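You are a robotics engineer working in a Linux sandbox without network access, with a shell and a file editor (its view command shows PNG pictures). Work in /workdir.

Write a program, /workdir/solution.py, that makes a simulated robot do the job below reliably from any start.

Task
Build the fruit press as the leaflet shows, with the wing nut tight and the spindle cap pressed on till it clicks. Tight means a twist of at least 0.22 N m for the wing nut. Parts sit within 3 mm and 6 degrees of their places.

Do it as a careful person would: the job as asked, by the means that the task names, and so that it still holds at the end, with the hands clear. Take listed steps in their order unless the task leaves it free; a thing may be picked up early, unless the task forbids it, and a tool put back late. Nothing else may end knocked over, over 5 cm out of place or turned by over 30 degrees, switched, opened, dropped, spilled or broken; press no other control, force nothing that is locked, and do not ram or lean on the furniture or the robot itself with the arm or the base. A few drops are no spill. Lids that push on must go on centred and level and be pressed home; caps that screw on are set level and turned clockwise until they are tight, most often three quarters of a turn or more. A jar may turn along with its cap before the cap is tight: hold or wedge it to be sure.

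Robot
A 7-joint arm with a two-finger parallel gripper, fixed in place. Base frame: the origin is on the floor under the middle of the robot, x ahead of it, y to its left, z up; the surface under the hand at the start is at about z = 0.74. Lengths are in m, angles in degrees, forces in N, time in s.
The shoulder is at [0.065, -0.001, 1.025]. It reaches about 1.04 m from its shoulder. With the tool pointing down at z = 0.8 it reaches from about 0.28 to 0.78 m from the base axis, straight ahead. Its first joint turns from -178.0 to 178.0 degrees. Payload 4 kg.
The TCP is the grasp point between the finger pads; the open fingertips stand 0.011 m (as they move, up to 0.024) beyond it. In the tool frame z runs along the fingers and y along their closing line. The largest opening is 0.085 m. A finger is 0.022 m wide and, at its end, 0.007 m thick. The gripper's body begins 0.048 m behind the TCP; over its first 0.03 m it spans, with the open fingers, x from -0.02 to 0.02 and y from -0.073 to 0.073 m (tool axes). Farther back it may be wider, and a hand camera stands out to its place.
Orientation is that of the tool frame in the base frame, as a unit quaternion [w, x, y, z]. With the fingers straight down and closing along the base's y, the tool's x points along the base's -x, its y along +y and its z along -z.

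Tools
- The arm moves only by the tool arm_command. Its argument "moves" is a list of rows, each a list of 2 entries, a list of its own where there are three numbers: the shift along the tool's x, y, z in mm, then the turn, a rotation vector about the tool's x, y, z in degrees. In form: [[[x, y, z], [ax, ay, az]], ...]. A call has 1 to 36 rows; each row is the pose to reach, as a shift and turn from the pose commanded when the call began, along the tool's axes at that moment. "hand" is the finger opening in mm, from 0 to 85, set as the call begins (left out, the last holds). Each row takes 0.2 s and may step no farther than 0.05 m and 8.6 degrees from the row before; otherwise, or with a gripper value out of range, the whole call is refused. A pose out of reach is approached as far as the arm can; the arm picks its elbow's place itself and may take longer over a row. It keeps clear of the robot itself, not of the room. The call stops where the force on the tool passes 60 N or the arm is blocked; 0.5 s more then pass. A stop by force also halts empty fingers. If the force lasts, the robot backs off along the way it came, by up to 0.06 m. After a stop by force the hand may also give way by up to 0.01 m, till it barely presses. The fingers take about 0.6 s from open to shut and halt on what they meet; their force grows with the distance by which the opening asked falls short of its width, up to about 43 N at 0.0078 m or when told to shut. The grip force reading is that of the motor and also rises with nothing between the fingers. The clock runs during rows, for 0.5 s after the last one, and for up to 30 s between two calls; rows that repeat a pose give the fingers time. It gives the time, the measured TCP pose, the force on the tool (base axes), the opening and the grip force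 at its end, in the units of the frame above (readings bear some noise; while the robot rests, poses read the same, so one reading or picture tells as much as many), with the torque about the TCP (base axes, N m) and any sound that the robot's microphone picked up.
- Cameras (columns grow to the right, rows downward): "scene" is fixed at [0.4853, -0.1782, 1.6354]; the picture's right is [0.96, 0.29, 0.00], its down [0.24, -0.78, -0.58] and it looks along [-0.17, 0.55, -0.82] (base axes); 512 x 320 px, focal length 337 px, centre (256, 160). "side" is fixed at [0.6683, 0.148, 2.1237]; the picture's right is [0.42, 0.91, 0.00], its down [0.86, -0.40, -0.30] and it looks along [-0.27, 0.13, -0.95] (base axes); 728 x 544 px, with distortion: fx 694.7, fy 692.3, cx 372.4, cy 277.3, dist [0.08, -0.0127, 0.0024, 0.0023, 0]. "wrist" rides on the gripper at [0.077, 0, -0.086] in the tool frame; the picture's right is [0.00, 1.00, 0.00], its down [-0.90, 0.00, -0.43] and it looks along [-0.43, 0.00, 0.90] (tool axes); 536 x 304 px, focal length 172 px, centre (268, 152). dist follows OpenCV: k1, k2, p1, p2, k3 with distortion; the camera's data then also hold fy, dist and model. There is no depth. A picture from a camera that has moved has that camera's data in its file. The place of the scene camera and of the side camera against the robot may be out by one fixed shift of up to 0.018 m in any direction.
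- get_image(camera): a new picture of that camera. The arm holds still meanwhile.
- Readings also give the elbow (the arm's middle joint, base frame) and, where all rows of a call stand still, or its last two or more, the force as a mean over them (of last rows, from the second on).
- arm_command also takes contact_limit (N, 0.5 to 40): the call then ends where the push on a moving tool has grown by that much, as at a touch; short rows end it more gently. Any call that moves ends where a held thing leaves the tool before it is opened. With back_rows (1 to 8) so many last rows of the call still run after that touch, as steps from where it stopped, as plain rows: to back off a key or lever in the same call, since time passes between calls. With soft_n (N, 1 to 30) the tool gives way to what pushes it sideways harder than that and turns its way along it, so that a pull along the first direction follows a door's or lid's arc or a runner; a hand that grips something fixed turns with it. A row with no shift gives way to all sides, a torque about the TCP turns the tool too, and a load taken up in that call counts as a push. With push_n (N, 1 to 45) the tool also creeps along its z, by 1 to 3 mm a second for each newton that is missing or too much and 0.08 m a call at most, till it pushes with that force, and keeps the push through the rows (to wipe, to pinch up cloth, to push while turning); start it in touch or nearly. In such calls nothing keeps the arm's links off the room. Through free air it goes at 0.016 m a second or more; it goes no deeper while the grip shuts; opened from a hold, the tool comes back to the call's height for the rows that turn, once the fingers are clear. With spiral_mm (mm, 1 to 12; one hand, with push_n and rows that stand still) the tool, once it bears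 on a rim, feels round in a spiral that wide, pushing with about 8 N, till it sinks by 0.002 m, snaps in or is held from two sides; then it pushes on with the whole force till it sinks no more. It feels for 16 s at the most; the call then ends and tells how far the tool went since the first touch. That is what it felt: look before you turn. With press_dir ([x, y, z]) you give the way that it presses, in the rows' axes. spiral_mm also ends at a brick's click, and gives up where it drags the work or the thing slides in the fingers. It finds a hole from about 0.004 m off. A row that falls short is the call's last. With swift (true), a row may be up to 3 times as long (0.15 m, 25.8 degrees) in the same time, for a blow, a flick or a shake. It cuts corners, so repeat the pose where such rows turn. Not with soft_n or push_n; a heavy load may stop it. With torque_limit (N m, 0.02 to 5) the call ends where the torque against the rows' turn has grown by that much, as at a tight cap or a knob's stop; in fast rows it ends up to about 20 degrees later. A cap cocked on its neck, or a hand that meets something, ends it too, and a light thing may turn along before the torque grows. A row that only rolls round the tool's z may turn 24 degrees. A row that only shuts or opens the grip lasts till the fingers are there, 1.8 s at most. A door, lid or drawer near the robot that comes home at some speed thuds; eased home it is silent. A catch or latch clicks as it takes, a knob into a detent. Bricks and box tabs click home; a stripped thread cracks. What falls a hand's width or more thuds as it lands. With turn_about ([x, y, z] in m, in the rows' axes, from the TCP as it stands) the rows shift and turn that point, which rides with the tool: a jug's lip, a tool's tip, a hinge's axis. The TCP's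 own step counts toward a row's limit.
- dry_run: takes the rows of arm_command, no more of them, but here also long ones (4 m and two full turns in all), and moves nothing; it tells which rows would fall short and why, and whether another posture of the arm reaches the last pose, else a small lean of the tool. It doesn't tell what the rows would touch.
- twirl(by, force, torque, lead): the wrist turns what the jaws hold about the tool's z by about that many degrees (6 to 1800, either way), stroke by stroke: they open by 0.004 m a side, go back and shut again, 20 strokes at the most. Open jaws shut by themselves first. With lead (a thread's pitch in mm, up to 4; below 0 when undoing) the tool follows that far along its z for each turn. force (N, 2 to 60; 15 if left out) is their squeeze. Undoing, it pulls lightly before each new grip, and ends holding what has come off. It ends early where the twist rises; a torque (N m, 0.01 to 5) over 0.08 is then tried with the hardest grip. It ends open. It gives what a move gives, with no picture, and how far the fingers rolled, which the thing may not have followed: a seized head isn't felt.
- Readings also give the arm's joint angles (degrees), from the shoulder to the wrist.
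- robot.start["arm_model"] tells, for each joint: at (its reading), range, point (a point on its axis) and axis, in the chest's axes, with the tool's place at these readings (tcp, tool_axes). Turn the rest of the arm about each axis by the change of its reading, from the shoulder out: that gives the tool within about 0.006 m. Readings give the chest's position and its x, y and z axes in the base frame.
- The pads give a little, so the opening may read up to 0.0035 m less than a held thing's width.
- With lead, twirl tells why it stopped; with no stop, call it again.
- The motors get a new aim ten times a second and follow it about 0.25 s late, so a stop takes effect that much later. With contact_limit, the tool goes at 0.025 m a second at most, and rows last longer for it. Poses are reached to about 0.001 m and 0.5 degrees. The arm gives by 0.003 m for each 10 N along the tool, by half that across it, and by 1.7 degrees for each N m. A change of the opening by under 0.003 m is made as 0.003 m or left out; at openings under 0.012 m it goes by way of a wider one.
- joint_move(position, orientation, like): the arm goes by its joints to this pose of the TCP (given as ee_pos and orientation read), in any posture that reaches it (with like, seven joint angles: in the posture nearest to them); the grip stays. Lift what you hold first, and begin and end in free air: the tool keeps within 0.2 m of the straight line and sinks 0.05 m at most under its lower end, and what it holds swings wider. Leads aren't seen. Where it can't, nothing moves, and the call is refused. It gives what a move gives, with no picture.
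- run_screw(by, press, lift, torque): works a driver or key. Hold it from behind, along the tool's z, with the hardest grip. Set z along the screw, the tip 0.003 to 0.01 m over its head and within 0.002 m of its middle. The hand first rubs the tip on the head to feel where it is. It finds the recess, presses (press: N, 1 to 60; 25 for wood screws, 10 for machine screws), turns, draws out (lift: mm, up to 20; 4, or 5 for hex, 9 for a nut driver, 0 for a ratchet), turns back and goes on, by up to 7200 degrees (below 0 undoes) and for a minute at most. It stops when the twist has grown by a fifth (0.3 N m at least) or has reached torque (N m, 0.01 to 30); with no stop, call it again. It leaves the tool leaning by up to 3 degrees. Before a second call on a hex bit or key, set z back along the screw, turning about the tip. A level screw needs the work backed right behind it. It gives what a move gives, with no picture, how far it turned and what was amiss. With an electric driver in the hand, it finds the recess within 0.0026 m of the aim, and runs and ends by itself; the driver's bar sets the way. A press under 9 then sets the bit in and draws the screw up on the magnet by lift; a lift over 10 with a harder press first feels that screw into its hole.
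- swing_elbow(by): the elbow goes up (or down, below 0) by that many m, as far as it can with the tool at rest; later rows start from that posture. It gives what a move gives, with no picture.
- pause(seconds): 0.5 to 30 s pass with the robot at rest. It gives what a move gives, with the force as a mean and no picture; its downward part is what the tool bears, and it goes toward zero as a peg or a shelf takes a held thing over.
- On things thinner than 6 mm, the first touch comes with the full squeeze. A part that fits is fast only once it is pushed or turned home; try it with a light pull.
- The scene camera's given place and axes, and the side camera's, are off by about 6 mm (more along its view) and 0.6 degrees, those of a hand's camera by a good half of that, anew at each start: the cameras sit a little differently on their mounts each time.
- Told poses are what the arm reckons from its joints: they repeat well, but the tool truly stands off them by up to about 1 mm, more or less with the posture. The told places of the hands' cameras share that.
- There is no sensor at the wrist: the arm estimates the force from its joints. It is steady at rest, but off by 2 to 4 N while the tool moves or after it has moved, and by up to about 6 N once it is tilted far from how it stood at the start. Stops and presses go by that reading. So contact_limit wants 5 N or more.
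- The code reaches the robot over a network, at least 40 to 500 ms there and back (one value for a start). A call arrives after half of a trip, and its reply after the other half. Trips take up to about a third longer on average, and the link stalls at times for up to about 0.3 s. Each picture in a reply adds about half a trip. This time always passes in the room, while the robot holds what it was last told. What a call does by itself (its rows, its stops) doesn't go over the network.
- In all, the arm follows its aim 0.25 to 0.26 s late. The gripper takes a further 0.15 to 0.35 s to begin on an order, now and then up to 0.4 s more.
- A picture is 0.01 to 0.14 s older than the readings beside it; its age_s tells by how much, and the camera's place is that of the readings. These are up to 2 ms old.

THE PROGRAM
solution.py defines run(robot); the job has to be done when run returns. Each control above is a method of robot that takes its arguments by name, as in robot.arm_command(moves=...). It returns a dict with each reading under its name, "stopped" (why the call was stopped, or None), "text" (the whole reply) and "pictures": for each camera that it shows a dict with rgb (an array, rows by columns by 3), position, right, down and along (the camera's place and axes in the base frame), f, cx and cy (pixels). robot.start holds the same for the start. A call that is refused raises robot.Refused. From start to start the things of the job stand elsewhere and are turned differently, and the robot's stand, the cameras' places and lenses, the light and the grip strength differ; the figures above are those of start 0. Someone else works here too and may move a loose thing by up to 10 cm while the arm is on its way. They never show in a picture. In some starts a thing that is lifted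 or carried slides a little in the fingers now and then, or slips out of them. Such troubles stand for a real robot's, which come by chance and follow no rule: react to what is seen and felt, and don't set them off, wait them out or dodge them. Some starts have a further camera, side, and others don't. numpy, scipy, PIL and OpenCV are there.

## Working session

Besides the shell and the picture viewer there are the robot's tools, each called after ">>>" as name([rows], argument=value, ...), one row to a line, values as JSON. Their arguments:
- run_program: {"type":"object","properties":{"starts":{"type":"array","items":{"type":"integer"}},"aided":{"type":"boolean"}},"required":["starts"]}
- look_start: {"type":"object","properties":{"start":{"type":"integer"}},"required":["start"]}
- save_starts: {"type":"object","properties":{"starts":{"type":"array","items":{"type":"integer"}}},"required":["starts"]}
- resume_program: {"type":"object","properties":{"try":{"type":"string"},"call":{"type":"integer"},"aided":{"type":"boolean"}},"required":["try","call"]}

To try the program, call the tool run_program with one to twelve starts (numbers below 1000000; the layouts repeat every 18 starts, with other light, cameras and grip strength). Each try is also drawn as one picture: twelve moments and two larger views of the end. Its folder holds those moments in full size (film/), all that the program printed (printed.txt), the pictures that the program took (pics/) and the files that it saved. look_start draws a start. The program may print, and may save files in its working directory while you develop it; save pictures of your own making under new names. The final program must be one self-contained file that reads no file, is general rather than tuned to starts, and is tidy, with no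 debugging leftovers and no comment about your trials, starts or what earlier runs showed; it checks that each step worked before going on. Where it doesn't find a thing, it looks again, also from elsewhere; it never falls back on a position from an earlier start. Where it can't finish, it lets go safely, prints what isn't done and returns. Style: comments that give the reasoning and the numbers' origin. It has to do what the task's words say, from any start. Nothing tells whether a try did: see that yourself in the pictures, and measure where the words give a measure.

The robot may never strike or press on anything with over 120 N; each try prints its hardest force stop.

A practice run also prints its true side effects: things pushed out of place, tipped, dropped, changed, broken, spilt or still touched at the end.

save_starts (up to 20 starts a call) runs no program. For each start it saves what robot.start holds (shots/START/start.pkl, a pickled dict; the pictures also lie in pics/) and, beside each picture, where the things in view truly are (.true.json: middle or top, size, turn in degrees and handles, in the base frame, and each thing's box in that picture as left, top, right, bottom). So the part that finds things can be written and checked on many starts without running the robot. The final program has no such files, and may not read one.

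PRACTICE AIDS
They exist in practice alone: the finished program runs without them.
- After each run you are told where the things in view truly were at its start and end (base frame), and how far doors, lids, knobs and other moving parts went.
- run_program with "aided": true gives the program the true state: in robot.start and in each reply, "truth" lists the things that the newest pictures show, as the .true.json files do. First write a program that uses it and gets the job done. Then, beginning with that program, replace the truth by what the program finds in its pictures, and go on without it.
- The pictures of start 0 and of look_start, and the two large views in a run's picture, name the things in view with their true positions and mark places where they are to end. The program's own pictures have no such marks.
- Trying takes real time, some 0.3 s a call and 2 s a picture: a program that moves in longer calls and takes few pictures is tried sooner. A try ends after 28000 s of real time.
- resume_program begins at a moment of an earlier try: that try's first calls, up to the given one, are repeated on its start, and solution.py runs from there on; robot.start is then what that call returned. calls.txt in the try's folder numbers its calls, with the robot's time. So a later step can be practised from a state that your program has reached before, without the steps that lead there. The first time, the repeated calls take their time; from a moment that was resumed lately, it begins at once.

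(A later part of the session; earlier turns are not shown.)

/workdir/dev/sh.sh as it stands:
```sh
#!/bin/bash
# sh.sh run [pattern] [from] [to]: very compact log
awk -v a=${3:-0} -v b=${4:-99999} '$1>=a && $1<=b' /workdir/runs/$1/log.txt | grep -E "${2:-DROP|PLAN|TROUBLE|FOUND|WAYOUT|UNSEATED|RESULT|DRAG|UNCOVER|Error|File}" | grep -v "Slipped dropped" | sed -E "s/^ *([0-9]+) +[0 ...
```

>>> run_program(starts=[8010,8011,8012,8013,8014,8015,8016,8017,8018,8019,8020,8021])

```text
start 8010: the program ran to its end; ended at 986 s after 460 calls; force stops 0; side effects: none; picture: runs/043_start8010/film.png
truly, at the start (base frame, m): press stand middle [0.337, 0.479, 0.847], turned -45.0 degrees; drain disc middle [0.146, 0.418, 0.752], turned -35.0 degrees; pressing plate middle [0.551, 0.105, 0.782], turned -156.0 degrees; basket hoop middle [0.061, 0.736, 0.748], turned -133.0 degrees; pressing block middle [0.426, 0.34, 0.75], turned -136.0 degrees; thrust collar middle [0.205, 0.57, 0.745], turned -10.0 degrees; oak stave middle [0.22, 0.682, 0.793], turned -53.0 degrees; oak stave middle [0.491, 0.283, 0.793], turned -45.0 degrees; oak stave middle [0.115, 0.602, 0.793], turned -53.0 degrees; oak stave middle [0.397, 0.19, 0.793], turned -45.0 degrees; oak stave middle [0.522, 0.314, 0.793], turned -45.0 degrees; oak stave middle [0.15, 0.629, 0.793], turned -53.0 degrees; oak stave middle [0.428, 0.221, 0.793], turned -45.0 degrees; oak stave middle [0.045, 0.549, 0.793], turned -53.0 degrees; oak stave middle [0.185, 0.656, 0.793], turned -53.0 degrees; oak stave middle [0.459, 0.252, 0.793], turned -45.0 degrees
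truly, at the end (base frame, m): press stand middle [0.337, 0.479, 0.847], turned -45.0 degrees; drain disc middle [0.346, 0.489, 0.794], turned -115.0 degrees; pressing plate middle [0.347, 0.488, 0.848], turned -69.0 degrees; basket hoop middle [0.347, 0.489, 0.872], turned -177.0 degrees; pressing block middle [0.346, 0.489, 0.901], turned -45.0 degrees; thrust collar middle [0.347, 0.488, 0.916], turned -145.0 degrees; oak stave middle [0.387, 0.529, 0.829], turned -45.0 degrees; oak stave middle [0.403, 0.473, 0.829], turned -105.0 degrees; oak stave middle [0.305, 0.529, 0.829], turned -135.0 degrees; oak stave middle [0.332, 0.432, 0.829], turned -15.0 degrees; oak stave middle [0.402, 0.503, 0.829], turned -75.0 degrees; oak stave middle [0.331, 0.544, 0.829], turned 15.0 degrees; oak stave middle [0.362, 0.432, 0.829], turned 15.0 degrees; oak stave middle [0.29, 0.473, 0.829], turned -74.0 degrees; oak stave middle [0.362, 0.544, 0.829], turned -15.0 degrees; oak stave middle [0.387, 0.447, 0.829], turned -135.0 degrees
The fruit press is built.
hoop+24 collar+35 cap+35 
t 986

start 8011: the program ran to its end; ended at 802 s after 376 calls; force stops 0; side effects: none; picture: runs/043_start8011/film.png
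truly, at the start (base frame, m): press stand middle [0.37, 0.515, 0.847], turned -147.0 degrees; drain disc middle [0.387, 0.211, 0.752], turned 68.0 degrees; pressing plate middle [0.64, 0.152, 0.782], turned -100.0 degrees; basket hoop middle [0.051, 0.776, 0.748], turned 52.0 degrees; pressing block middle [0.562, 0.46, 0.75], turned 67.0 degrees; thrust collar middle [0.014, 0.631, 0.745], turned 130.0 degrees; oak stave middle [0.238, 0.71, 0.793], turned -44.0 degrees; oak stave middle [0.617, 0.389, 0.793], turned -45.0 degrees; oak stave middle [0.146, 0.615, 0.793], turned -44.0 degrees; oak stave middle [0.524, 0.296, 0.793], turned -45.0 degrees; oak stave middle [0.648, 0.421, 0.793], turned -45.0 degrees; oak stave middle [0.177, 0.647, 0.793], turned -44.0 degrees; oak stave middle [0.555, 0.327, 0.793], turned -45.0 degrees; oak stave middle [0.085, 0.552, 0.793], turned -44.0 degrees; oak stave middle [0.207, 0.678, 0.793], turned -44.0 degrees; oak stave middle [0.586, 0.358, 0.793], turned -45.0 degrees
truly, at the end (base frame, m): press stand middle [0.437, 0.492, 0.847], turned -143.0 degrees; drain disc middle [0.444, 0.482, 0.794], turned 32.0 degrees; pressing plate middle [0.445, 0.482, 0.848], turned -32.0 degrees; basket hoop middle [0.445, 0.482, 0.872], turned 14.0 degrees; pressing block middle [0.445, 0.482, 0.901], turned 37.0 degrees; thrust collar middle [0.445, 0.482, 0.916], turned 77.0 degrees; oak stave middle [0.398, 0.447, 0.829], turned -53.0 degrees; oak stave middle [0.491, 0.516, 0.829], turned -53.0 degrees; oak stave middle [0.41, 0.529, 0.829], turned -143.0 degrees; oak stave middle [0.452, 0.424, 0.829], turned 6.0 degrees; oak stave middle [0.502, 0.489, 0.829], turned 97.0 degrees; oak stave middle [0.438, 0.539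, 0.829], turned 6.0 degrees; oak stave middle [0.48, 0.436, 0.829], turned -144.0 degrees; oak stave middle [0.387, 0.475, 0.829], turned -83.0 degrees; oak stave middle [0.467, 0.536, 0.829], turned -23.0 degrees; oak stave middle [0.498, 0.459, 0.829], turned -113.0 degrees
The fruit press is built.
disc+24 OPEN stave
t 802

start 8012: the program ran to its end; ended at 1501 s after 623 calls; force stops 0; side effects: none; picture: runs/043_start8012/film.png
truly, at the start (base frame, m): press stand middle [0.435, 0.518, 0.847], turned -46.0 degrees; drain disc middle [0.259, 0.429, 0.752], turned 148.0 degrees; pressing plate middle [0.67, 0.153, 0.782], turned -28.0 degrees; basket hoop middle [0.08, 0.732, 0.748], turned 110.0 degrees; pressing block middle [0.598, 0.456, 0.75], turned -15.0 degrees; thrust collar middle [0.339, 0.637, 0.745], turned 16.0 degrees; oak stave middle [0.307, 0.718, 0.793], turned -45.0 degrees; oak stave middle [0.687, 0.358, 0.793], turned -46.0 degrees; oak stave middle [0.214, 0.624, 0.793], turned -45.0 degrees; oak stave middle [0.592, 0.266, 0.793], turned -46.0 degrees; oak stave middle [0.719, 0.388, 0.793], turned -46.0 degrees; oak stave middle [0.245, 0.656, 0.793], turned -45.0 degrees; oak stave middle [0.624, 0.296, 0.793], turned -46.0 degrees; oak stave middle [0.152, 0.562, 0.793], turned -45.0 degrees; oak stave middle [0.276, 0.687, 0.793], turned -45.0 degrees; oak stave middle [0.655, 0.327, 0.793], turned -46.0 degrees
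truly, at the end (base frame, m): press stand middle [0.435, 0.518, 0.847], turned -46.0 degrees; drain disc middle [0.445, 0.527, 0.794], turned 80.0 degrees; pressing plate middle [0.445, 0.527, 0.848], turned 46.0 degrees; basket hoop middle [0.444, 0.529, 0.872], turned 99.0 degrees; pressing block middle [0.445, 0.526, 0.901], turned -46.0 degrees; thrust collar middle [0.444, 0.528, 0.916], turned 0.0 degrees; oak stave middle [0.403, 0.487, 0.829], turned -46.0 degrees; oak stave middle [0.487, 0.567, 0.829], turned -46.0 degrees; oak stave middle [0.404, 0.569, 0.829], turned -136.0 degrees; oak stave middle [0.485, 0.486, 0.829], turned -136.0 degrees; oak stave middle [0.428, 0.471, 0.829], turned -15.0 degrees; oak stave middle [0.431, 0.584, 0.829], turned 14.0 degrees; oak stave middle [0.5, 0.511, 0.829], turned -106.0 degrees; oak stave middle [0.388, 0.514, 0.829], turned -76.0 degrees; oak stave middle [0.461, 0.583, 0.829], turned -17.0 degrees; oak stave middle [0.501, 0.541, 0.829], turned -77.0 degrees
The fruit press is built.
disc+41 hoop+24 collar+24 
t 1501

start 8013: the program ran to its end; ended at 6177 s after 2556 calls; force stops 0; side effects: none; picture: runs/043_start8013/film.png
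truly, at the start (base frame, m): press stand middle [0.423, 0.511, 0.847], turned 21.0 degrees; drain disc middle [0.225, 0.388, 0.752], turned -50.0 degrees; pressing plate middle [0.731, 0.106, 0.782], turned 146.0 degrees; basket hoop middle [0.076, 0.741, 0.748], turned 87.0 degrees; pressing block middle [0.508, 0.357, 0.75], turned 43.0 degrees; thrust collar middle [0.382, 0.254, 0.745], turned -76.0 degrees; oak stave middle [0.256, 0.629, 0.793], turned -42.0 degrees; oak stave middle [0.617, 0.247, 0.793], turned -45.0 degrees; oak stave middle [0.167, 0.531, 0.793], turned -42.0 degrees; oak stave middle [0.524, 0.153, 0.793], turned -45.0 degrees; oak stave middle [0.648, 0.278, 0.793], turned -45.0 degrees; oak stave middle [0.197, 0.564, 0.793], turned -42.0 degrees; oak stave middle [0.555, 0.184, 0.793], turned -45.0 degrees; oak stave middle [0.108, 0.466, 0.793], turned -42.0 degrees; oak stave middle [0.227, 0.596, 0.793], turned -42.0 degrees; oak stave middle [0.586, 0.216, 0.793], turned -45.0 degrees
truly, at the end (base frame, m): press stand middle [0.423, 0.511, 0.847], turned 21.0 degrees; drain disc middle [0.419, 0.524, 0.794], turned -107.0 degrees; pressing plate middle [0.733, 0.104, 0.782], turned 145.0 degrees; basket hoop middle [0.076, 0.741, 0.748], turned 87.0 degrees; pressing block middle [0.508, 0.357, 0.75], turned 43.0 degrees; thrust collar middle [0.382, 0.254, 0.745], turned -76.0 degrees; oak stave middle [0.428, 0.581, 0.829], turned -9.0 degrees; oak stave middle [0.455, 0.569, 0.829], turned -40.0 degrees; oak stave middle [0.361, 0.533, 0.829], turned -99.0 degrees; oak stave middle [0.439, 0.469, 0.829], turned 21.0 degrees; oak stave middle [0.473, 0.544, 0.829], turned -70.0 degrees; oak stave middle [0.374, 0.56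, 0.829], turned 51.0 degrees; oak stave middle [0.464, 0.487, 0.829], turned 51.0 degrees; oak stave middle [0.281, 0.498, 0.745], turned 139.0 degrees; oak stave middle [0.398, 0.578, 0.829], turned 20.0 degrees; oak stave middle [0.382, 0.479, 0.829], turned -39.0 degrees
Stopped, as the stave does not get into its place.  Not fitted: stave, hoop, plate, block, collar, nut, cap
disc+25 stave+570 stave+35 
t 6177

start 8014: the program ran to its end; ended at 983 s after 480 calls; force stops 0; side effects: none; picture: runs/043_start8014/film.png
truly, at the start (base frame, m): press stand middle [0.476, 0.464, 0.847], turned 131.0 degrees; drain disc middle [0.394, 0.648, 0.752], turned -62.0 degrees; pressing plate middle [0.721, 0.285, 0.782], turned -121.0 degrees; basket hoop middle [0.135, 0.785, 0.748], turned -34.0 degrees; pressing block middle [0.58, 0.14, 0.75], turned -24.0 degrees; thrust collar middle [0.319, 0.559, 0.745], turned 9.0 degrees; oak stave middle [0.23, 0.658, 0.793], turned -46.0 degrees; oak stave middle [0.571, 0.314, 0.793], turned -43.0 degrees; oak stave middle [0.135, 0.566, 0.793], turned -46.0 degrees; oak stave middle [0.482, 0.217, 0.793], turned -43.0 degrees; oak stave middle [0.601, 0.346, 0.793], turned -43.0 degrees; oak stave middle [0.167, 0.597, 0.793], turned -46.0 degrees; oak stave middle [0.512, 0.249, 0.793], turned -43.0 degrees; oak stave middle [0.072, 0.504, 0.793], turned -46.0 degrees; oak stave middle [0.198, 0.627, 0.793], turned -46.0 degrees; oak stave middle [0.541, 0.282, 0.793], turned -43.0 degrees
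truly, at the end (base frame, m): press stand middle [0.476, 0.464, 0.847], turned 131.0 degrees; drain disc middle [0.466, 0.455, 0.794], turned -96.0 degrees; pressing plate middle [0.466, 0.455, 0.848], turned -118.0 degrees; basket hoop middle [0.466, 0.456, 0.872], turned -86.0 degrees; pressing block middle [0.466, 0.454, 0.901], turned -49.0 degrees; thrust collar middle [0.467, 0.455, 0.916], turned 18.0 degrees; oak stave middle [0.485, 0.51, 0.829], turned -19.0 degrees; oak stave middle [0.51, 0.494, 0.829], turned -49.0 degrees; oak stave middle [0.411, 0.474, 0.829], turned -109.0 degrees; oak stave middle [0.478, 0.399, 0.829], turned 12.0 degrees; oak stave middle [0.523, 0.467, 0.829], turned -79.0 degrees; oak stave middle [0.428, 0.499, 0.829], turned 41.0 degrees; oak stave middle [0.505, 0.412, 0.829], turned -139.0 degrees; oak stave middle [0.423, 0.417, 0.829], turned -49.0 degrees; oak stave middle [0.454, 0.512, 0.829], turned 11.0 degrees; oak stave middle [0.521, 0.437, 0.829], turned -109.0 degrees
The fruit press is built.
stave+24 block+34 collar+24 cap+35 
t 982

start 8015: the program ran to its end; ended at 1383 s after 543 calls; force stops 0; side effects: none; picture: runs/043_start8015/film.png
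truly, at the start (base frame, m): press stand middle [0.488, 0.532, 0.847], turned -129.0 degrees; drain disc middle [0.343, 0.409, 0.752], turned -19.0 degrees; pressing plate middle [0.807, 0.279, 0.782], turned -156.0 degrees; basket hoop middle [0.247, 0.84, 0.748], turned -118.0 degrees; pressing block middle [0.658, 0.126, 0.75], turned -110.0 degrees; thrust collar middle [0.105, 0.545, 0.745], turned -8.0 degrees; oak stave middle [0.363, 0.689, 0.793], turned -45.0 degrees; oak stave middle [0.672, 0.36, 0.793], turned -40.0 degrees; oak stave middle [0.269, 0.596, 0.793], turned -45.0 degrees; oak stave middle [0.587, 0.259, 0.793], turned -40.0 degrees; oak stave middle [0.701, 0.394, 0.793], turned -40.0 degrees; oak stave middle [0.3, 0.627, 0.793], turned -45.0 degrees; oak stave middle [0.616, 0.293, 0.793], turned -40.0 degrees; oak stave middle [0.206, 0.534, 0.793], turned -45.0 degrees; oak stave middle [0.331, 0.658, 0.793], turned -45.0 degrees; oak stave middle [0.644, 0.326, 0.793], turned -40.0 degrees
truly, at the end (base frame, m): press stand middle [0.488, 0.532, 0.847], turned -129.0 degrees; drain disc middle [0.498, 0.525, 0.794], turned -33.0 degrees; pressing plate middle [0.498, 0.524, 0.848], turned -150.0 degrees; basket hoop middle [0.498, 0.525, 0.872], turned -141.0 degrees; pressing block middle [0.498, 0.525, 0.901], turned 51.0 degrees; thrust collar middle [0.498, 0.525, 0.916], turned -44.0 degrees; oak stave middle [0.534, 0.57, 0.829], turned -38.0 degrees; oak stave middle [0.555, 0.515, 0.829], turned -98.0 degrees; oak stave middle [0.452, 0.561, 0.829], turned -129.0 degrees; oak stave middle [0.489, 0.467, 0.829], turned -8.0 degrees; oak stave middle [0.552, 0.545, 0.829], turned -68.0 degrees; oak stave middle [0.477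, 0.578, 0.829], turned 22.0 degrees; oak stave middle [0.519, 0.47, 0.829], turned 21.0 degrees; oak stave middle [0.444, 0.503, 0.829], turned -68.0 degrees; oak stave middle [0.507, 0.582, 0.829], turned -9.0 degrees; oak stave middle [0.543, 0.488, 0.829], turned -128.0 degrees
The fruit press is built.
disc+24 stave+48 stave+24 collar+24 nut+67 
t 1383

start 8016: the program ran to its end; ended at 1141 s after 515 calls; force stops 0; side effects: none; picture: runs/043_start8016/film.png
truly, at the start (base frame, m): press stand middle [0.329, 0.561, 0.847], turned -122.0 degrees; drain disc middle [0.147, 0.473, 0.752], turned -73.0 degrees; pressing plate middle [0.717, 0.301, 0.782], turned 105.0 degrees; basket hoop middle [0.053, 0.759, 0.748], turned 79.0 degrees; pressing block middle [0.49, 0.421, 0.75], turned -123.0 degrees; thrust collar middle [0.361, 0.21, 0.745], turned -136.0 degrees; oak stave middle [0.216, 0.702, 0.793], turned -43.0 degrees; oak stave middle [0.582, 0.344, 0.793], turned -57.0 degrees; oak stave middle [0.126, 0.605, 0.793], turned -43.0 degrees; oak stave middle [0.471, 0.272, 0.793], turned -57.0 degrees; oak stave middle [0.619, 0.368, 0.793], turned -57.0 degrees; oak stave middle [0.156, 0.637, 0.793], turned -43.0 degrees; oak stave middle [0.508, 0.296, 0.793], turned -57.0 degrees; oak stave middle [0.067, 0.54, 0.793], turned -43.0 degrees; oak stave middle [0.186, 0.669, 0.793], turned -43.0 degrees; oak stave middle [0.545, 0.32, 0.793], turned -57.0 degrees
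truly, at the end (base frame, m): press stand middle [0.329, 0.562, 0.847], turned -122.0 degrees; drain disc middle [0.341, 0.555, 0.794], turned -60.0 degrees; pressing plate middle [0.34, 0.555, 0.848], turned 124.0 degrees; basket hoop middle [0.34, 0.554, 0.872], turned 46.0 degrees; pressing block middle [0.341, 0.555, 0.901], turned -122.0 degrees; thrust collar middle [0.34, 0.555, 0.916], turned -91.0 degrees; oak stave middle [0.371, 0.604, 0.829], turned 148.0 degrees; oak stave middle [0.398, 0.552, 0.829], turned -93.0 degrees; oak stave middle [0.291, 0.586, 0.829], turned -122.0 degrees; oak stave middle [0.338, 0.497, 0.829], turned 177.0 degrees; oak stave middle [0.391, 0.582, 0.829], turned -63.0 degrees; oak stave middle [0.313, 0.606, 0.829], turned 27.0 degrees; oak stave middle [0.367, 0.503, 0.829], turned -153.0 degrees; oak stave middle [0.289, 0.527, 0.829], turned -62.0 degrees; oak stave middle [0.342, 0.613, 0.829], turned -2.0 degrees; oak stave middle [0.389, 0.524, 0.829], turned -123.0 degrees
The fruit press is built.
stave+44 block+24 collar+24 nut+24 cap+46 
t 1141

start 8017: the program ran to its end; ended at 1489 s after 620 calls; force stops 0; side effects: none; picture: runs/043_start8017/film.png
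truly, at the start (base frame, m): press stand middle [0.428, 0.474, 0.847], turned -44.0 degrees; drain disc middle [0.194, 0.414, 0.752], turned -41.0 degrees; pressing plate middle [0.652, 0.115, 0.782], turned 3.0 degrees; basket hoop middle [0.104, 0.764, 0.748], turned -158.0 degrees; pressing block middle [0.731, 0.309, 0.75], turned 172.0 degrees; thrust collar middle [0.31, 0.341, 0.745], turned 88.0 degrees; oak stave middle [0.335, 0.745, 0.793], turned -28.0 degrees; oak stave middle [0.613, 0.367, 0.793], turned -34.0 degrees; oak stave middle [0.273, 0.628, 0.793], turned -28.0 degrees; oak stave middle [0.539, 0.258, 0.793], turned -34.0 degrees; oak stave middle [0.638, 0.404, 0.793], turned -34.0 degrees; oak stave middle [0.294, 0.667, 0.793], turned -28.0 degrees; oak stave middle [0.564, 0.294, 0.793], turned -34.0 degrees; oak stave middle [0.232, 0.551, 0.793], turned -28.0 degrees; oak stave middle [0.315, 0.706, 0.793], turned -28.0 degrees; oak stave middle [0.588, 0.331, 0.793], turned -34.0 degrees
truly, at the end (base frame, m): press stand middle [0.428, 0.474, 0.847], turned -44.0 degrees; drain disc middle [0.438, 0.483, 0.794], turned -81.0 degrees; pressing plate middle [0.438, 0.483, 0.848], turned 69.0 degrees; basket hoop middle [0.437, 0.485, 0.872], turned -158.0 degrees; pressing block middle [0.438, 0.483, 0.901], turned 136.0 degrees; thrust collar middle [0.438, 0.483, 0.916], turned 128.0 degrees; oak stave middle [0.396, 0.524, 0.829], turned -134.0 degrees; oak stave middle [0.478, 0.525, 0.829], turned -44.0 degrees; oak stave middle [0.452, 0.54, 0.829], turned -14.0 degrees; oak stave middle [0.453, 0.427, 0.829], turned 16.0 degrees; oak stave middle [0.493, 0.499, 0.829], turned 106.0 degrees; oak stave middle [0.397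, 0.442, 0.829], turned -44.0 degrees; oak stave middle [0.479, 0.443, 0.829], turned -134.0 degrees; oak stave middle [0.381, 0.468, 0.829], turned -74.0 degrees; oak stave middle [0.422, 0.539, 0.829], turned -164.0 degrees; oak stave middle [0.493, 0.47, 0.829], turned -104.0 degrees
The fruit press is built.
disc+24 stave+24 stave+24 stave+24 stave+24 hoop+24 plate+24 collar+24 cap+24 
t 1489

start 8018: the program ran to its end; ended at 1018 s after 460 calls; force stops 0; side effects: none; picture: runs/043_start8018/film.png
truly, at the start (base frame, m): press stand middle [0.378, 0.497, 0.847], turned -50.0 degrees; drain disc middle [0.155, 0.439, 0.752], turned -39.0 degrees; pressing plate middle [0.511, 0.043, 0.782], turned 143.0 degrees; basket hoop middle [-0.014, 0.733, 0.748], turned -12.0 degrees; pressing block middle [0.309, 0.31, 0.75], turned -12.0 degrees; thrust collar middle [0.201, 0.537, 0.745], turned 38.0 degrees; oak stave middle [0.207, 0.697, 0.793], turned -38.0 degrees; oak stave middle [0.656, 0.303, 0.793], turned -56.0 degrees; oak stave middle [0.125, 0.593, 0.793], turned -38.0 degrees; oak stave middle [0.547, 0.228, 0.793], turned -56.0 degrees; oak stave middle [0.692, 0.327, 0.793], turned -56.0 degrees; oak stave middle [0.152, 0.628, 0.793], turned -38.0 degrees; oak stave middle [0.583, 0.253, 0.793], turned -56.0 degrees; oak stave middle [0.071, 0.524, 0.793], turned -38.0 degrees; oak stave middle [0.18, 0.662, 0.793], turned -38.0 degrees; oak stave middle [0.619, 0.278, 0.793], turned -56.0 degrees
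truly, at the end (base frame, m): press stand middle [0.378, 0.497, 0.847], turned -50.0 degrees; drain disc middle [0.388, 0.507, 0.794], turned -48.0 degrees; pressing plate middle [0.511, 0.043, 0.782], turned 143.0 degrees; basket hoop middle [-0.014, 0.733, 0.748], turned -12.0 degrees; pressing block middle [0.309, 0.31, 0.75], turned -12.0 degrees; thrust collar middle [0.201, 0.537, 0.745], turned 38.0 degrees; oak stave middle [0.196, 0.439, 0.745], turned 66.0 degrees; oak stave middle [0.433, 0.543, 0.829], turned -50.0 degrees; oak stave middle [0.125, 0.593, 0.793], turned -38.0 degrees; oak stave middle [0.425, 0.461, 0.829], turned -140.0 degrees; oak stave middle [0.692, 0.327, 0.793], turned -56.0 degrees; oak stave middle [0.152, 0.628, 0.793], turned -38.0 degrees; oak stave middle [0.443, 0.486, 0.829], turned -110.0 degrees; oak stave middle [0.071, 0.524, 0.793], turned -38.0 degrees; oak stave middle [0.408, 0.561, 0.829], turned -20.0 degrees; oak stave middle [0.445, 0.516, 0.829], turned -80.0 degrees
Stopped, as the stave does not get into its place.  Not fitted: stave, hoop, plate, block, collar, nut, cap
disc+42 OPEN stave
t 1018

start 8019: the program ran to its end; ended at 901 s after 399 calls; force stops 0; side effects: none; picture: runs/043_start8019/film.png
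truly, at the start (base frame, m): press stand middle [0.45, 0.441, 0.847], turned -38.0 degrees; drain disc middle [0.144, 0.413, 0.752], turned -47.0 degrees; pressing plate middle [0.617, 0.074, 0.782], turned 69.0 degrees; basket hoop middle [0.038, 0.655, 0.748], turned 37.0 degrees; pressing block middle [0.483, 0.265, 0.75], turned 44.0 degrees; thrust collar middle [0.327, 0.605, 0.745], turned -33.0 degrees; oak stave middle [0.292, 0.708, 0.793], turned -38.0 degrees; oak stave middle [0.592, 0.259, 0.793], turned -48.0 degrees; oak stave middle [0.211, 0.603, 0.793], turned -38.0 degrees; oak stave middle [0.494, 0.171, 0.793], turned -48.0 degrees; oak stave middle [0.625, 0.289, 0.793], turned -48.0 degrees; oak stave middle [0.238, 0.638, 0.793], turned -38.0 degrees; oak stave middle [0.527, 0.2, 0.793], turned -48.0 degrees; oak stave middle [0.157, 0.533, 0.793], turned -38.0 degrees; oak stave middle [0.265, 0.673, 0.793], turned -38.0 degrees; oak stave middle [0.559, 0.23, 0.793], turned -48.0 degrees
truly, at the end (base frame, m): press stand middle [0.45, 0.441, 0.847], turned -38.0 degrees; drain disc middle [0.459, 0.451, 0.794], turned -122.0 degrees; pressing plate middle [0.617, 0.074, 0.782], turned 69.0 degrees; basket hoop middle [0.038, 0.655, 0.748], turned 37.0 degrees; pressing block middle [0.483, 0.265, 0.75], turned 44.0 degrees; thrust collar middle [0.342, 0.608, 0.745], turned -41.0 degrees; oak stave middle [0.292, 0.708, 0.793], turned -38.0 degrees; oak stave middle [0.516, 0.444, 0.829], turned -98.0 degrees; oak stave middle [0.211, 0.603, 0.793], turned -38.0 degrees; oak stave middle [0.494, 0.171, 0.793], turned -48.0 degrees; oak stave middle [0.512, 0.474, 0.829], turned -68.0 degrees; oak stave middle [0.271, 0.468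, 0.745], turned -120.0 degrees; oak stave middle [0.527, 0.2, 0.793], turned -48.0 degrees; oak stave middle [0.157, 0.533, 0.793], turned -38.0 degrees; oak stave middle [0.494, 0.497, 0.829], turned -37.0 degrees; oak stave middle [0.504, 0.416, 0.829], turned -129.0 degrees
Stopped, as the stave does not get into its place.  Not fitted: stave, hoop, plate, block, collar, nut, cap
OPEN stave
t 901

start 8020: the program ran to its end; ended at 701 s after 362 calls; force stops 0; side effects: none; picture: runs/043_start8020/film.png
truly, at the start (base frame, m): press stand middle [0.424, 0.436, 0.847], turned -50.0 degrees; drain disc middle [0.2, 0.372, 0.752], turned -39.0 degrees; pressing plate middle [0.654, 0.054, 0.782], turned -43.0 degrees; basket hoop middle [0.067, 0.655, 0.748], turned -88.0 degrees; pressing block middle [0.731, 0.301, 0.75], turned 9.0 degrees; thrust collar middle [0.374, 0.144, 0.745], turned 33.0 degrees; oak stave middle [0.33, 0.66, 0.793], turned -46.0 degrees; oak stave middle [0.538, 0.318, 0.793], turned -43.0 degrees; oak stave middle [0.235, 0.568, 0.793], turned -46.0 degrees; oak stave middle [0.448, 0.222, 0.793], turned -43.0 degrees; oak stave middle [0.569, 0.35, 0.793], turned -43.0 degrees; oak stave middle [0.266, 0.599, 0.793], turned -46.0 degrees; oak stave middle [0.478, 0.254, 0.793], turned -43.0 degrees; oak stave middle [0.171, 0.507, 0.793], turned -46.0 degrees; oak stave middle [0.298, 0.629, 0.793], turned -46.0 degrees; oak stave middle [0.508, 0.286, 0.793], turned -43.0 degrees
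truly, at the end (base frame, m): press stand middle [0.424, 0.436, 0.847], turned -50.0 degrees; drain disc middle [0.433, 0.444, 0.794], turned -14.0 degrees; pressing plate middle [0.434, 0.445, 0.848], turned 26.0 degrees; basket hoop middle [0.434, 0.445, 0.872], turned -122.0 degrees; pressing block middle [0.435, 0.445, 0.901], turned -50.0 degrees; thrust collar middle [0.435, 0.444, 0.916], turned 63.0 degrees; oak stave middle [0.424, 0.502, 0.829], turned -170.0 degrees; oak stave middle [0.488, 0.425, 0.829], turned -110.0 degrees; oak stave middle [0.396, 0.489, 0.829], turned 40.0 degrees; oak stave middle [0.414, 0.39, 0.829], turned -19.0 degrees; oak stave middle [0.491, 0.454, 0.829], turned -80.0 degrees; oak stave middle [0.479, 0.482, 0.829], turned -50.0 degrees; oak stave middle [0.443, 0.387, 0.829], turned 10.0 degrees; oak stave middle [0.377, 0.434, 0.829], turned -80.0 degrees; oak stave middle [0.454, 0.499, 0.829], turned -20.0 degrees; oak stave middle [0.471, 0.4, 0.829], turned -140.0 degrees
The fruit press is built.
OPEN stave
t 701

start 8021: the program ran to its end; ended at 1269 s after 532 calls; force stops 0; side effects: none; picture: runs/043_start8021/film.png
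truly, at the start (base frame, m): press stand middle [0.358, 0.601, 0.847], turned 55.0 degrees; drain disc middle [0.202, 0.447, 0.752], turned -38.0 degrees; pressing plate middle [0.73, 0.249, 0.782], turned -144.0 degrees; basket hoop middle [-0.041, 0.731, 0.748], turned -126.0 degrees; pressing block middle [0.431, 0.367, 0.75], turned -50.0 degrees; thrust collar middle [0.08, 0.477, 0.745], turned -149.0 degrees; oak stave middle [0.258, 0.784, 0.793], turned -38.0 degrees; oak stave middle [0.575, 0.372, 0.793], turned -42.0 degrees; oak stave middle [0.176, 0.68, 0.793], turned -38.0 degrees; oak stave middle [0.486, 0.274, 0.793], turned -42.0 degrees; oak stave middle [0.605, 0.405, 0.793], turned -42.0 degrees; oak stave middle [0.203, 0.715, 0.793], turned -38.0 degrees; oak stave middle [0.516, 0.307, 0.793], turned -42.0 degrees; oak stave middle [0.122, 0.611, 0.793], turned -38.0 degrees; oak stave middle [0.23, 0.749, 0.793], turned -38.0 degrees; oak stave middle [0.545, 0.34, 0.793], turned -42.0 degrees
truly, at the end (base frame, m): press stand middle [0.358, 0.601, 0.847], turned 55.0 degrees; drain disc middle [0.347, 0.609, 0.794], turned -58.0 degrees; pressing plate middle [0.347, 0.608, 0.848], turned -112.0 degrees; basket hoop middle [0.348, 0.606, 0.872], turned -164.0 degrees; pressing block middle [0.348, 0.608, 0.901], turned -124.0 degrees; thrust collar middle [0.347, 0.609, 0.916], turned -168.0 degrees; oak stave middle [0.314, 0.56, 0.829], turned -35.0 degrees; oak stave middle [0.38, 0.656, 0.829], turned -35.0 degrees; oak stave middle [0.322, 0.66, 0.829], turned 26.0 degrees; oak stave middle [0.372, 0.556, 0.829], turned 25.0 degrees; oak stave middle [0.4, 0.633, 0.829], turned -65.0 degrees; oak stave middle [0.352,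 0.665, 0.829], turned -4.0 degrees; oak stave middle [0.395, 0.575, 0.829], turned -125.0 degrees; oak stave middle [0.294, 0.583, 0.829], turned -65.0 degrees; oak stave middle [0.299, 0.641, 0.829], turned -124.0 degrees; oak stave middle [0.405, 0.604, 0.829], turned 86.0 degrees
The fruit press is built.
stave+44 stave+24 stave+34 hoop+24 plate+24 block+24 nut+24 
t 1269
```

```bash
cd /workdir/dev; W=125 ./sh.sh 043_start8018 "DROP|PLAN|TROUBLE|FOUND|DRAG|UNCOVER|False" 150 | tail -n 32 | head -24; echo; W=125 ./sh.sh 043_start8019 "DROP|PLAN|TROUBLE|FOUND|DRAG|UNCOVER|False" 85 | head -36
```

```text
160 stave FOUND [.3249 .7082 .745 ] 90 (- -)
160 PLAN stave cost 17.3/2.3 pitch 90 w 22 slant 0 [.325 .708 .745] -> bench [.239 .419 .745] tilt 90 3.9s
178 PLAN stave cost 16.1/2.3 pitch -90 w 22 slant 0 [.195 .439 .745] -> bench [.152 .458 .745] tilt 90 6.3s
188 PLAN stave cost 16.1/2.3 pitch -90 w 22 slant 0 [.195 .439 .745] -> bench [.152 .458 .745] tilt 90 6.0s
198 PLAN stave cost 16.1/2.3 pitch -90 w 22 slant 0 [.195 .439 .745] -> bench [.152 .458 .745] tilt 90 5.7s
208 PLAN stave cost 16.1/2.3 pitch -90 w 22 slant 0 [.195 .439 .745] -> bench [.152 .458 .745] tilt 90 6.2s
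218 PLAN stave cost 16.1/2.3 pitch -90 w 22 slant 0 [.195 .439 .745] -> bench [.152 .458 .745] tilt 90 6.2s
230 PLAN stave cost 16.1/2.3 pitch -90 w 22 slant 0 [.195 .439 .745] -> bench [.152 .458 .745] tilt 90 5.8s
242 PLAN stave cost 16.1/2.3 pitch -90 w 22 slant 0 [.195 .439 .745] -> bench [.152 .458 .745] tilt 90 6.2s
252 PLAN stave cost 16.1/2.3 pitch -90 w 22 slant 0 [.195 .439 .745] -> bench [.152 .458 .745] tilt 90 6.2s
262 PLAN stave cost 16.1/2.3 pitch -90 w 22 slant 0 [.195 .439 .745] -> bench [.152 .458 .745] tilt 90 6.0s
272 PLAN stave cost 16.1/2.3 pitch -90 w 22 slant 0 [.195 .439 .745] -> bench [.152 .458 .745] tilt 90 5.5s
282 PLAN stave cost 16.1/2.3 pitch -90 w 22 slant 0 [.195 .439 .745] -> bench [.152 .458 .745] tilt 90 5.5s
292 PLAN stave cost 16.1/2.3 pitch -90 w 22 slant 0 [.195 .439 .745] -> bench [.152 .458 .745] tilt 90 6.0s
302 PLAN stave cost 16.1/2.3 pitch -90 w 22 slant 0 [.195 .439 .745] -> bench [.152 .458 .745] tilt 90 6.0s
312 PLAN stave cost 16.1/2.3 pitch -90 w 22 slant 0 [.195 .439 .745] -> bench [.152 .458 .745] tilt 90 5.7s
324 PLAN stave cost 16.1/2.3 pitch -90 w 22 slant 0 [.195 .439 .745] -> bench [.152 .458 .745] tilt 90 5.8s
336 PLAN stave cost 16.1/2.3 pitch -90 w 22 slant 0 [.195 .439 .745] -> bench [.152 .458 .745] tilt 90 5.5s
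346 PLAN stave cost 16.1/2.3 pitch -90 w 22 slant 0 [.195 .439 .745] -> bench [.152 .458 .745] tilt 90 5.7s
356 PLAN stave cost 16.1/2.3 pitch -90 w 22 slant 0 [.195 .439 .745] -> bench [.152 .458 .745] tilt 90 5.4s
366 PLAN stave cost 16.1/2.3 pitch -90 w 22 slant 0 [.195 .439 .745] -> bench [.152 .458 .745] tilt 90 6.2s
378 PLAN stave cost 16.1/2.3 pitch -90 w 22 slant 0 [.195 .439 .745] -> bench [.152 .458 .745] tilt 90 6.1s
388 PLAN stave cost 16.1/2.3 pitch -90 w 22 slant 0 [.195 .439 .745] -> bench [.152 .458 .745] tilt 90 5.9s
398 PLAN stave cost 16.1/2.3 pitch -90 w 22 slant 0 [.195 .439 .745] -> bench [.152 .458 .745] tilt 90 6.3s

85 DROP stave [.411 .596 .932] row 5 16 off .152
102 stave FOUND [.3328 .626 .7509] 90 (- -)
102 PLAN stave none
102 DRAGPLAN stave 7.2 (15 ([.2994 .5989 .7691]) ([.0689 .0579 . ])) 2.5s
102 DRAG stave
115 follow collar False share (.33 .25) ([.0 .0 .0] [.0 .0 .0]) [.3257 .6037 .745 ] 
123 stave FOUND [.352 .6457 .745 ] 90 (- -)
123 PLAN stave cost 16.1/2.3 pitch 90 w 22 slant 0 [.352 .646 .745] -> bench [.311 .444 .745] tilt 90 5.9s
133 PLAN stave cost 15.5/2.3 pitch -90 w 22 slant 0 [.27 .468 .745] -> bench [.229 .491 .745] tilt 90 5.5s
143 PLAN stave cost 15.5/2.3 pitch -90 w 22 slant 0 [.27 .468 .745] -> bench [.229 .491 .745] tilt 90 5.5s
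154 PLAN stave cost 15.5/2.3 pitch -90 w 22 slant 0 [.27 .468 .745] -> bench [.229 .491 .745] tilt 90 5.7s
164 PLAN stave cost 15.5/2.3 pitch -90 w 22 slant 0 [.27 .468 .745] -> bench [.229 .491 .745] tilt 90 5.6s
174 PLAN stave cost 15.5/2.3 pitch -90 w 22 slant 0 [.27 .468 .745] -> bench [.229 .491 .745] tilt 90 5.7s
186 PLAN stave cost 15.5/2.3 pitch -90 w 22 slant 0 [.27 .468 .745] -> bench [.229 .491 .745] tilt 90 5.8s
198 PLAN stave cost 15.5/2.3 pitch -90 w 22 slant 0 [.27 .468 .745] -> bench [.229 .491 .745] tilt 90 5.7s
208 PLAN stave cost 15.5/2.3 pitch -90 w 22 slant 0 [.27 .468 .745] -> bench [.229 .491 .745] tilt 90 5.3s
218 PLAN stave cost 15.5/2.3 pitch -90 w 22 slant 0 [.27 .468 .745] -> bench [.229 .491 .745] tilt 90 5.1s
228 PLAN stave cost 15.5/2.3 pitch -90 w 22 slant 0 [.27 .468 .745] -> bench [.229 .491 .745] tilt 90 5.5s
240 PLAN stave cost 15.5/2.3 pitch -90 w 22 slant 0 [.27 .468 .745] -> bench [.229 .491 .745] tilt 90 5.0s
250 PLAN stave cost 15.5/2.3 pitch -90 w 22 slant 0 [.27 .468 .745] -> bench [.229 .491 .745] tilt 90 5.8s
260 PLAN stave cost 15.5/2.3 pitch -90 w 22 slant 0 [.27 .468 .745] -> bench [.229 .491 .745] tilt 90 5.6s
270 PLAN stave cost 15.5/2.3 pitch -90 w 22 slant 0 [.27 .468 .745] -> bench [.229 .491 .745] tilt 90 5.2s
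280 PLAN stave cost 15.5/2.3 pitch -90 w 22 slant 0 [.27 .468 .745] -> bench [.229 .491 .745] tilt 90 5.6s
290 PLAN stave cost 15.5/2.3 pitch -90 w 22 slant 0 [.27 .468 .745] -> bench [.229 .491 .745] tilt 90 5.4s
300 PLAN stave cost 15.5/2.3 pitch -90 w 22 slant 0 [.27 .468 .745] -> bench [.229 .491 .745] tilt 90 5.4s
312 PLAN stave cost 15.5/2.3 pitch -90 w 22 slant 0 [.27 .468 .745] -> bench [.229 .491 .745] tilt 90 5.3s
324 PLAN stave cost 15.5/2.3 pitch -90 w 22 slant 0 [.27 .468 .745] -> bench [.229 .491 .745] tilt 90 5.4s
334 PLAN stave cost 15.5/2.3 pitch -90 w 22 slant 0 [.27 .468 .745] -> bench [.229 .491 .745] tilt 90 5.3s
344 PLAN stave cost 15.5/2.3 pitch -90 w 22 slant 0 [.27 .468 .745] -> bench [.229 .491 .745] tilt 90 5.2s
350 TROUBLE Slipped a part has slipped
359 follow collar False share (.41 .32) ([.0 .0 .0] [.0 .0 .0]) [.3257 .6037 .745 ] 
367 stave FOUND [.2795 .4624 .745 ] 90 (- -)
367 PLAN stave cost 15.5/2.3 pitch -90 w 22 slant 0 [.28 .462 .745] -> bench [.229 .491 .745] tilt 90 4.9s
377 PLAN stave cost 15.5/2.3 pitch -90 w 22 slant 0 [.27 .468 .745] -> bench [.229 .491 .745] tilt 90 5.4s
387 PLAN stave cost 15.5/2.3 pitch -90 w 22 slant 0 [.27 .468 .745] -> bench [.229 .491 .745] tilt 90 5.5s
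397 TROUBLE Stuck the stave does not get into its place
```

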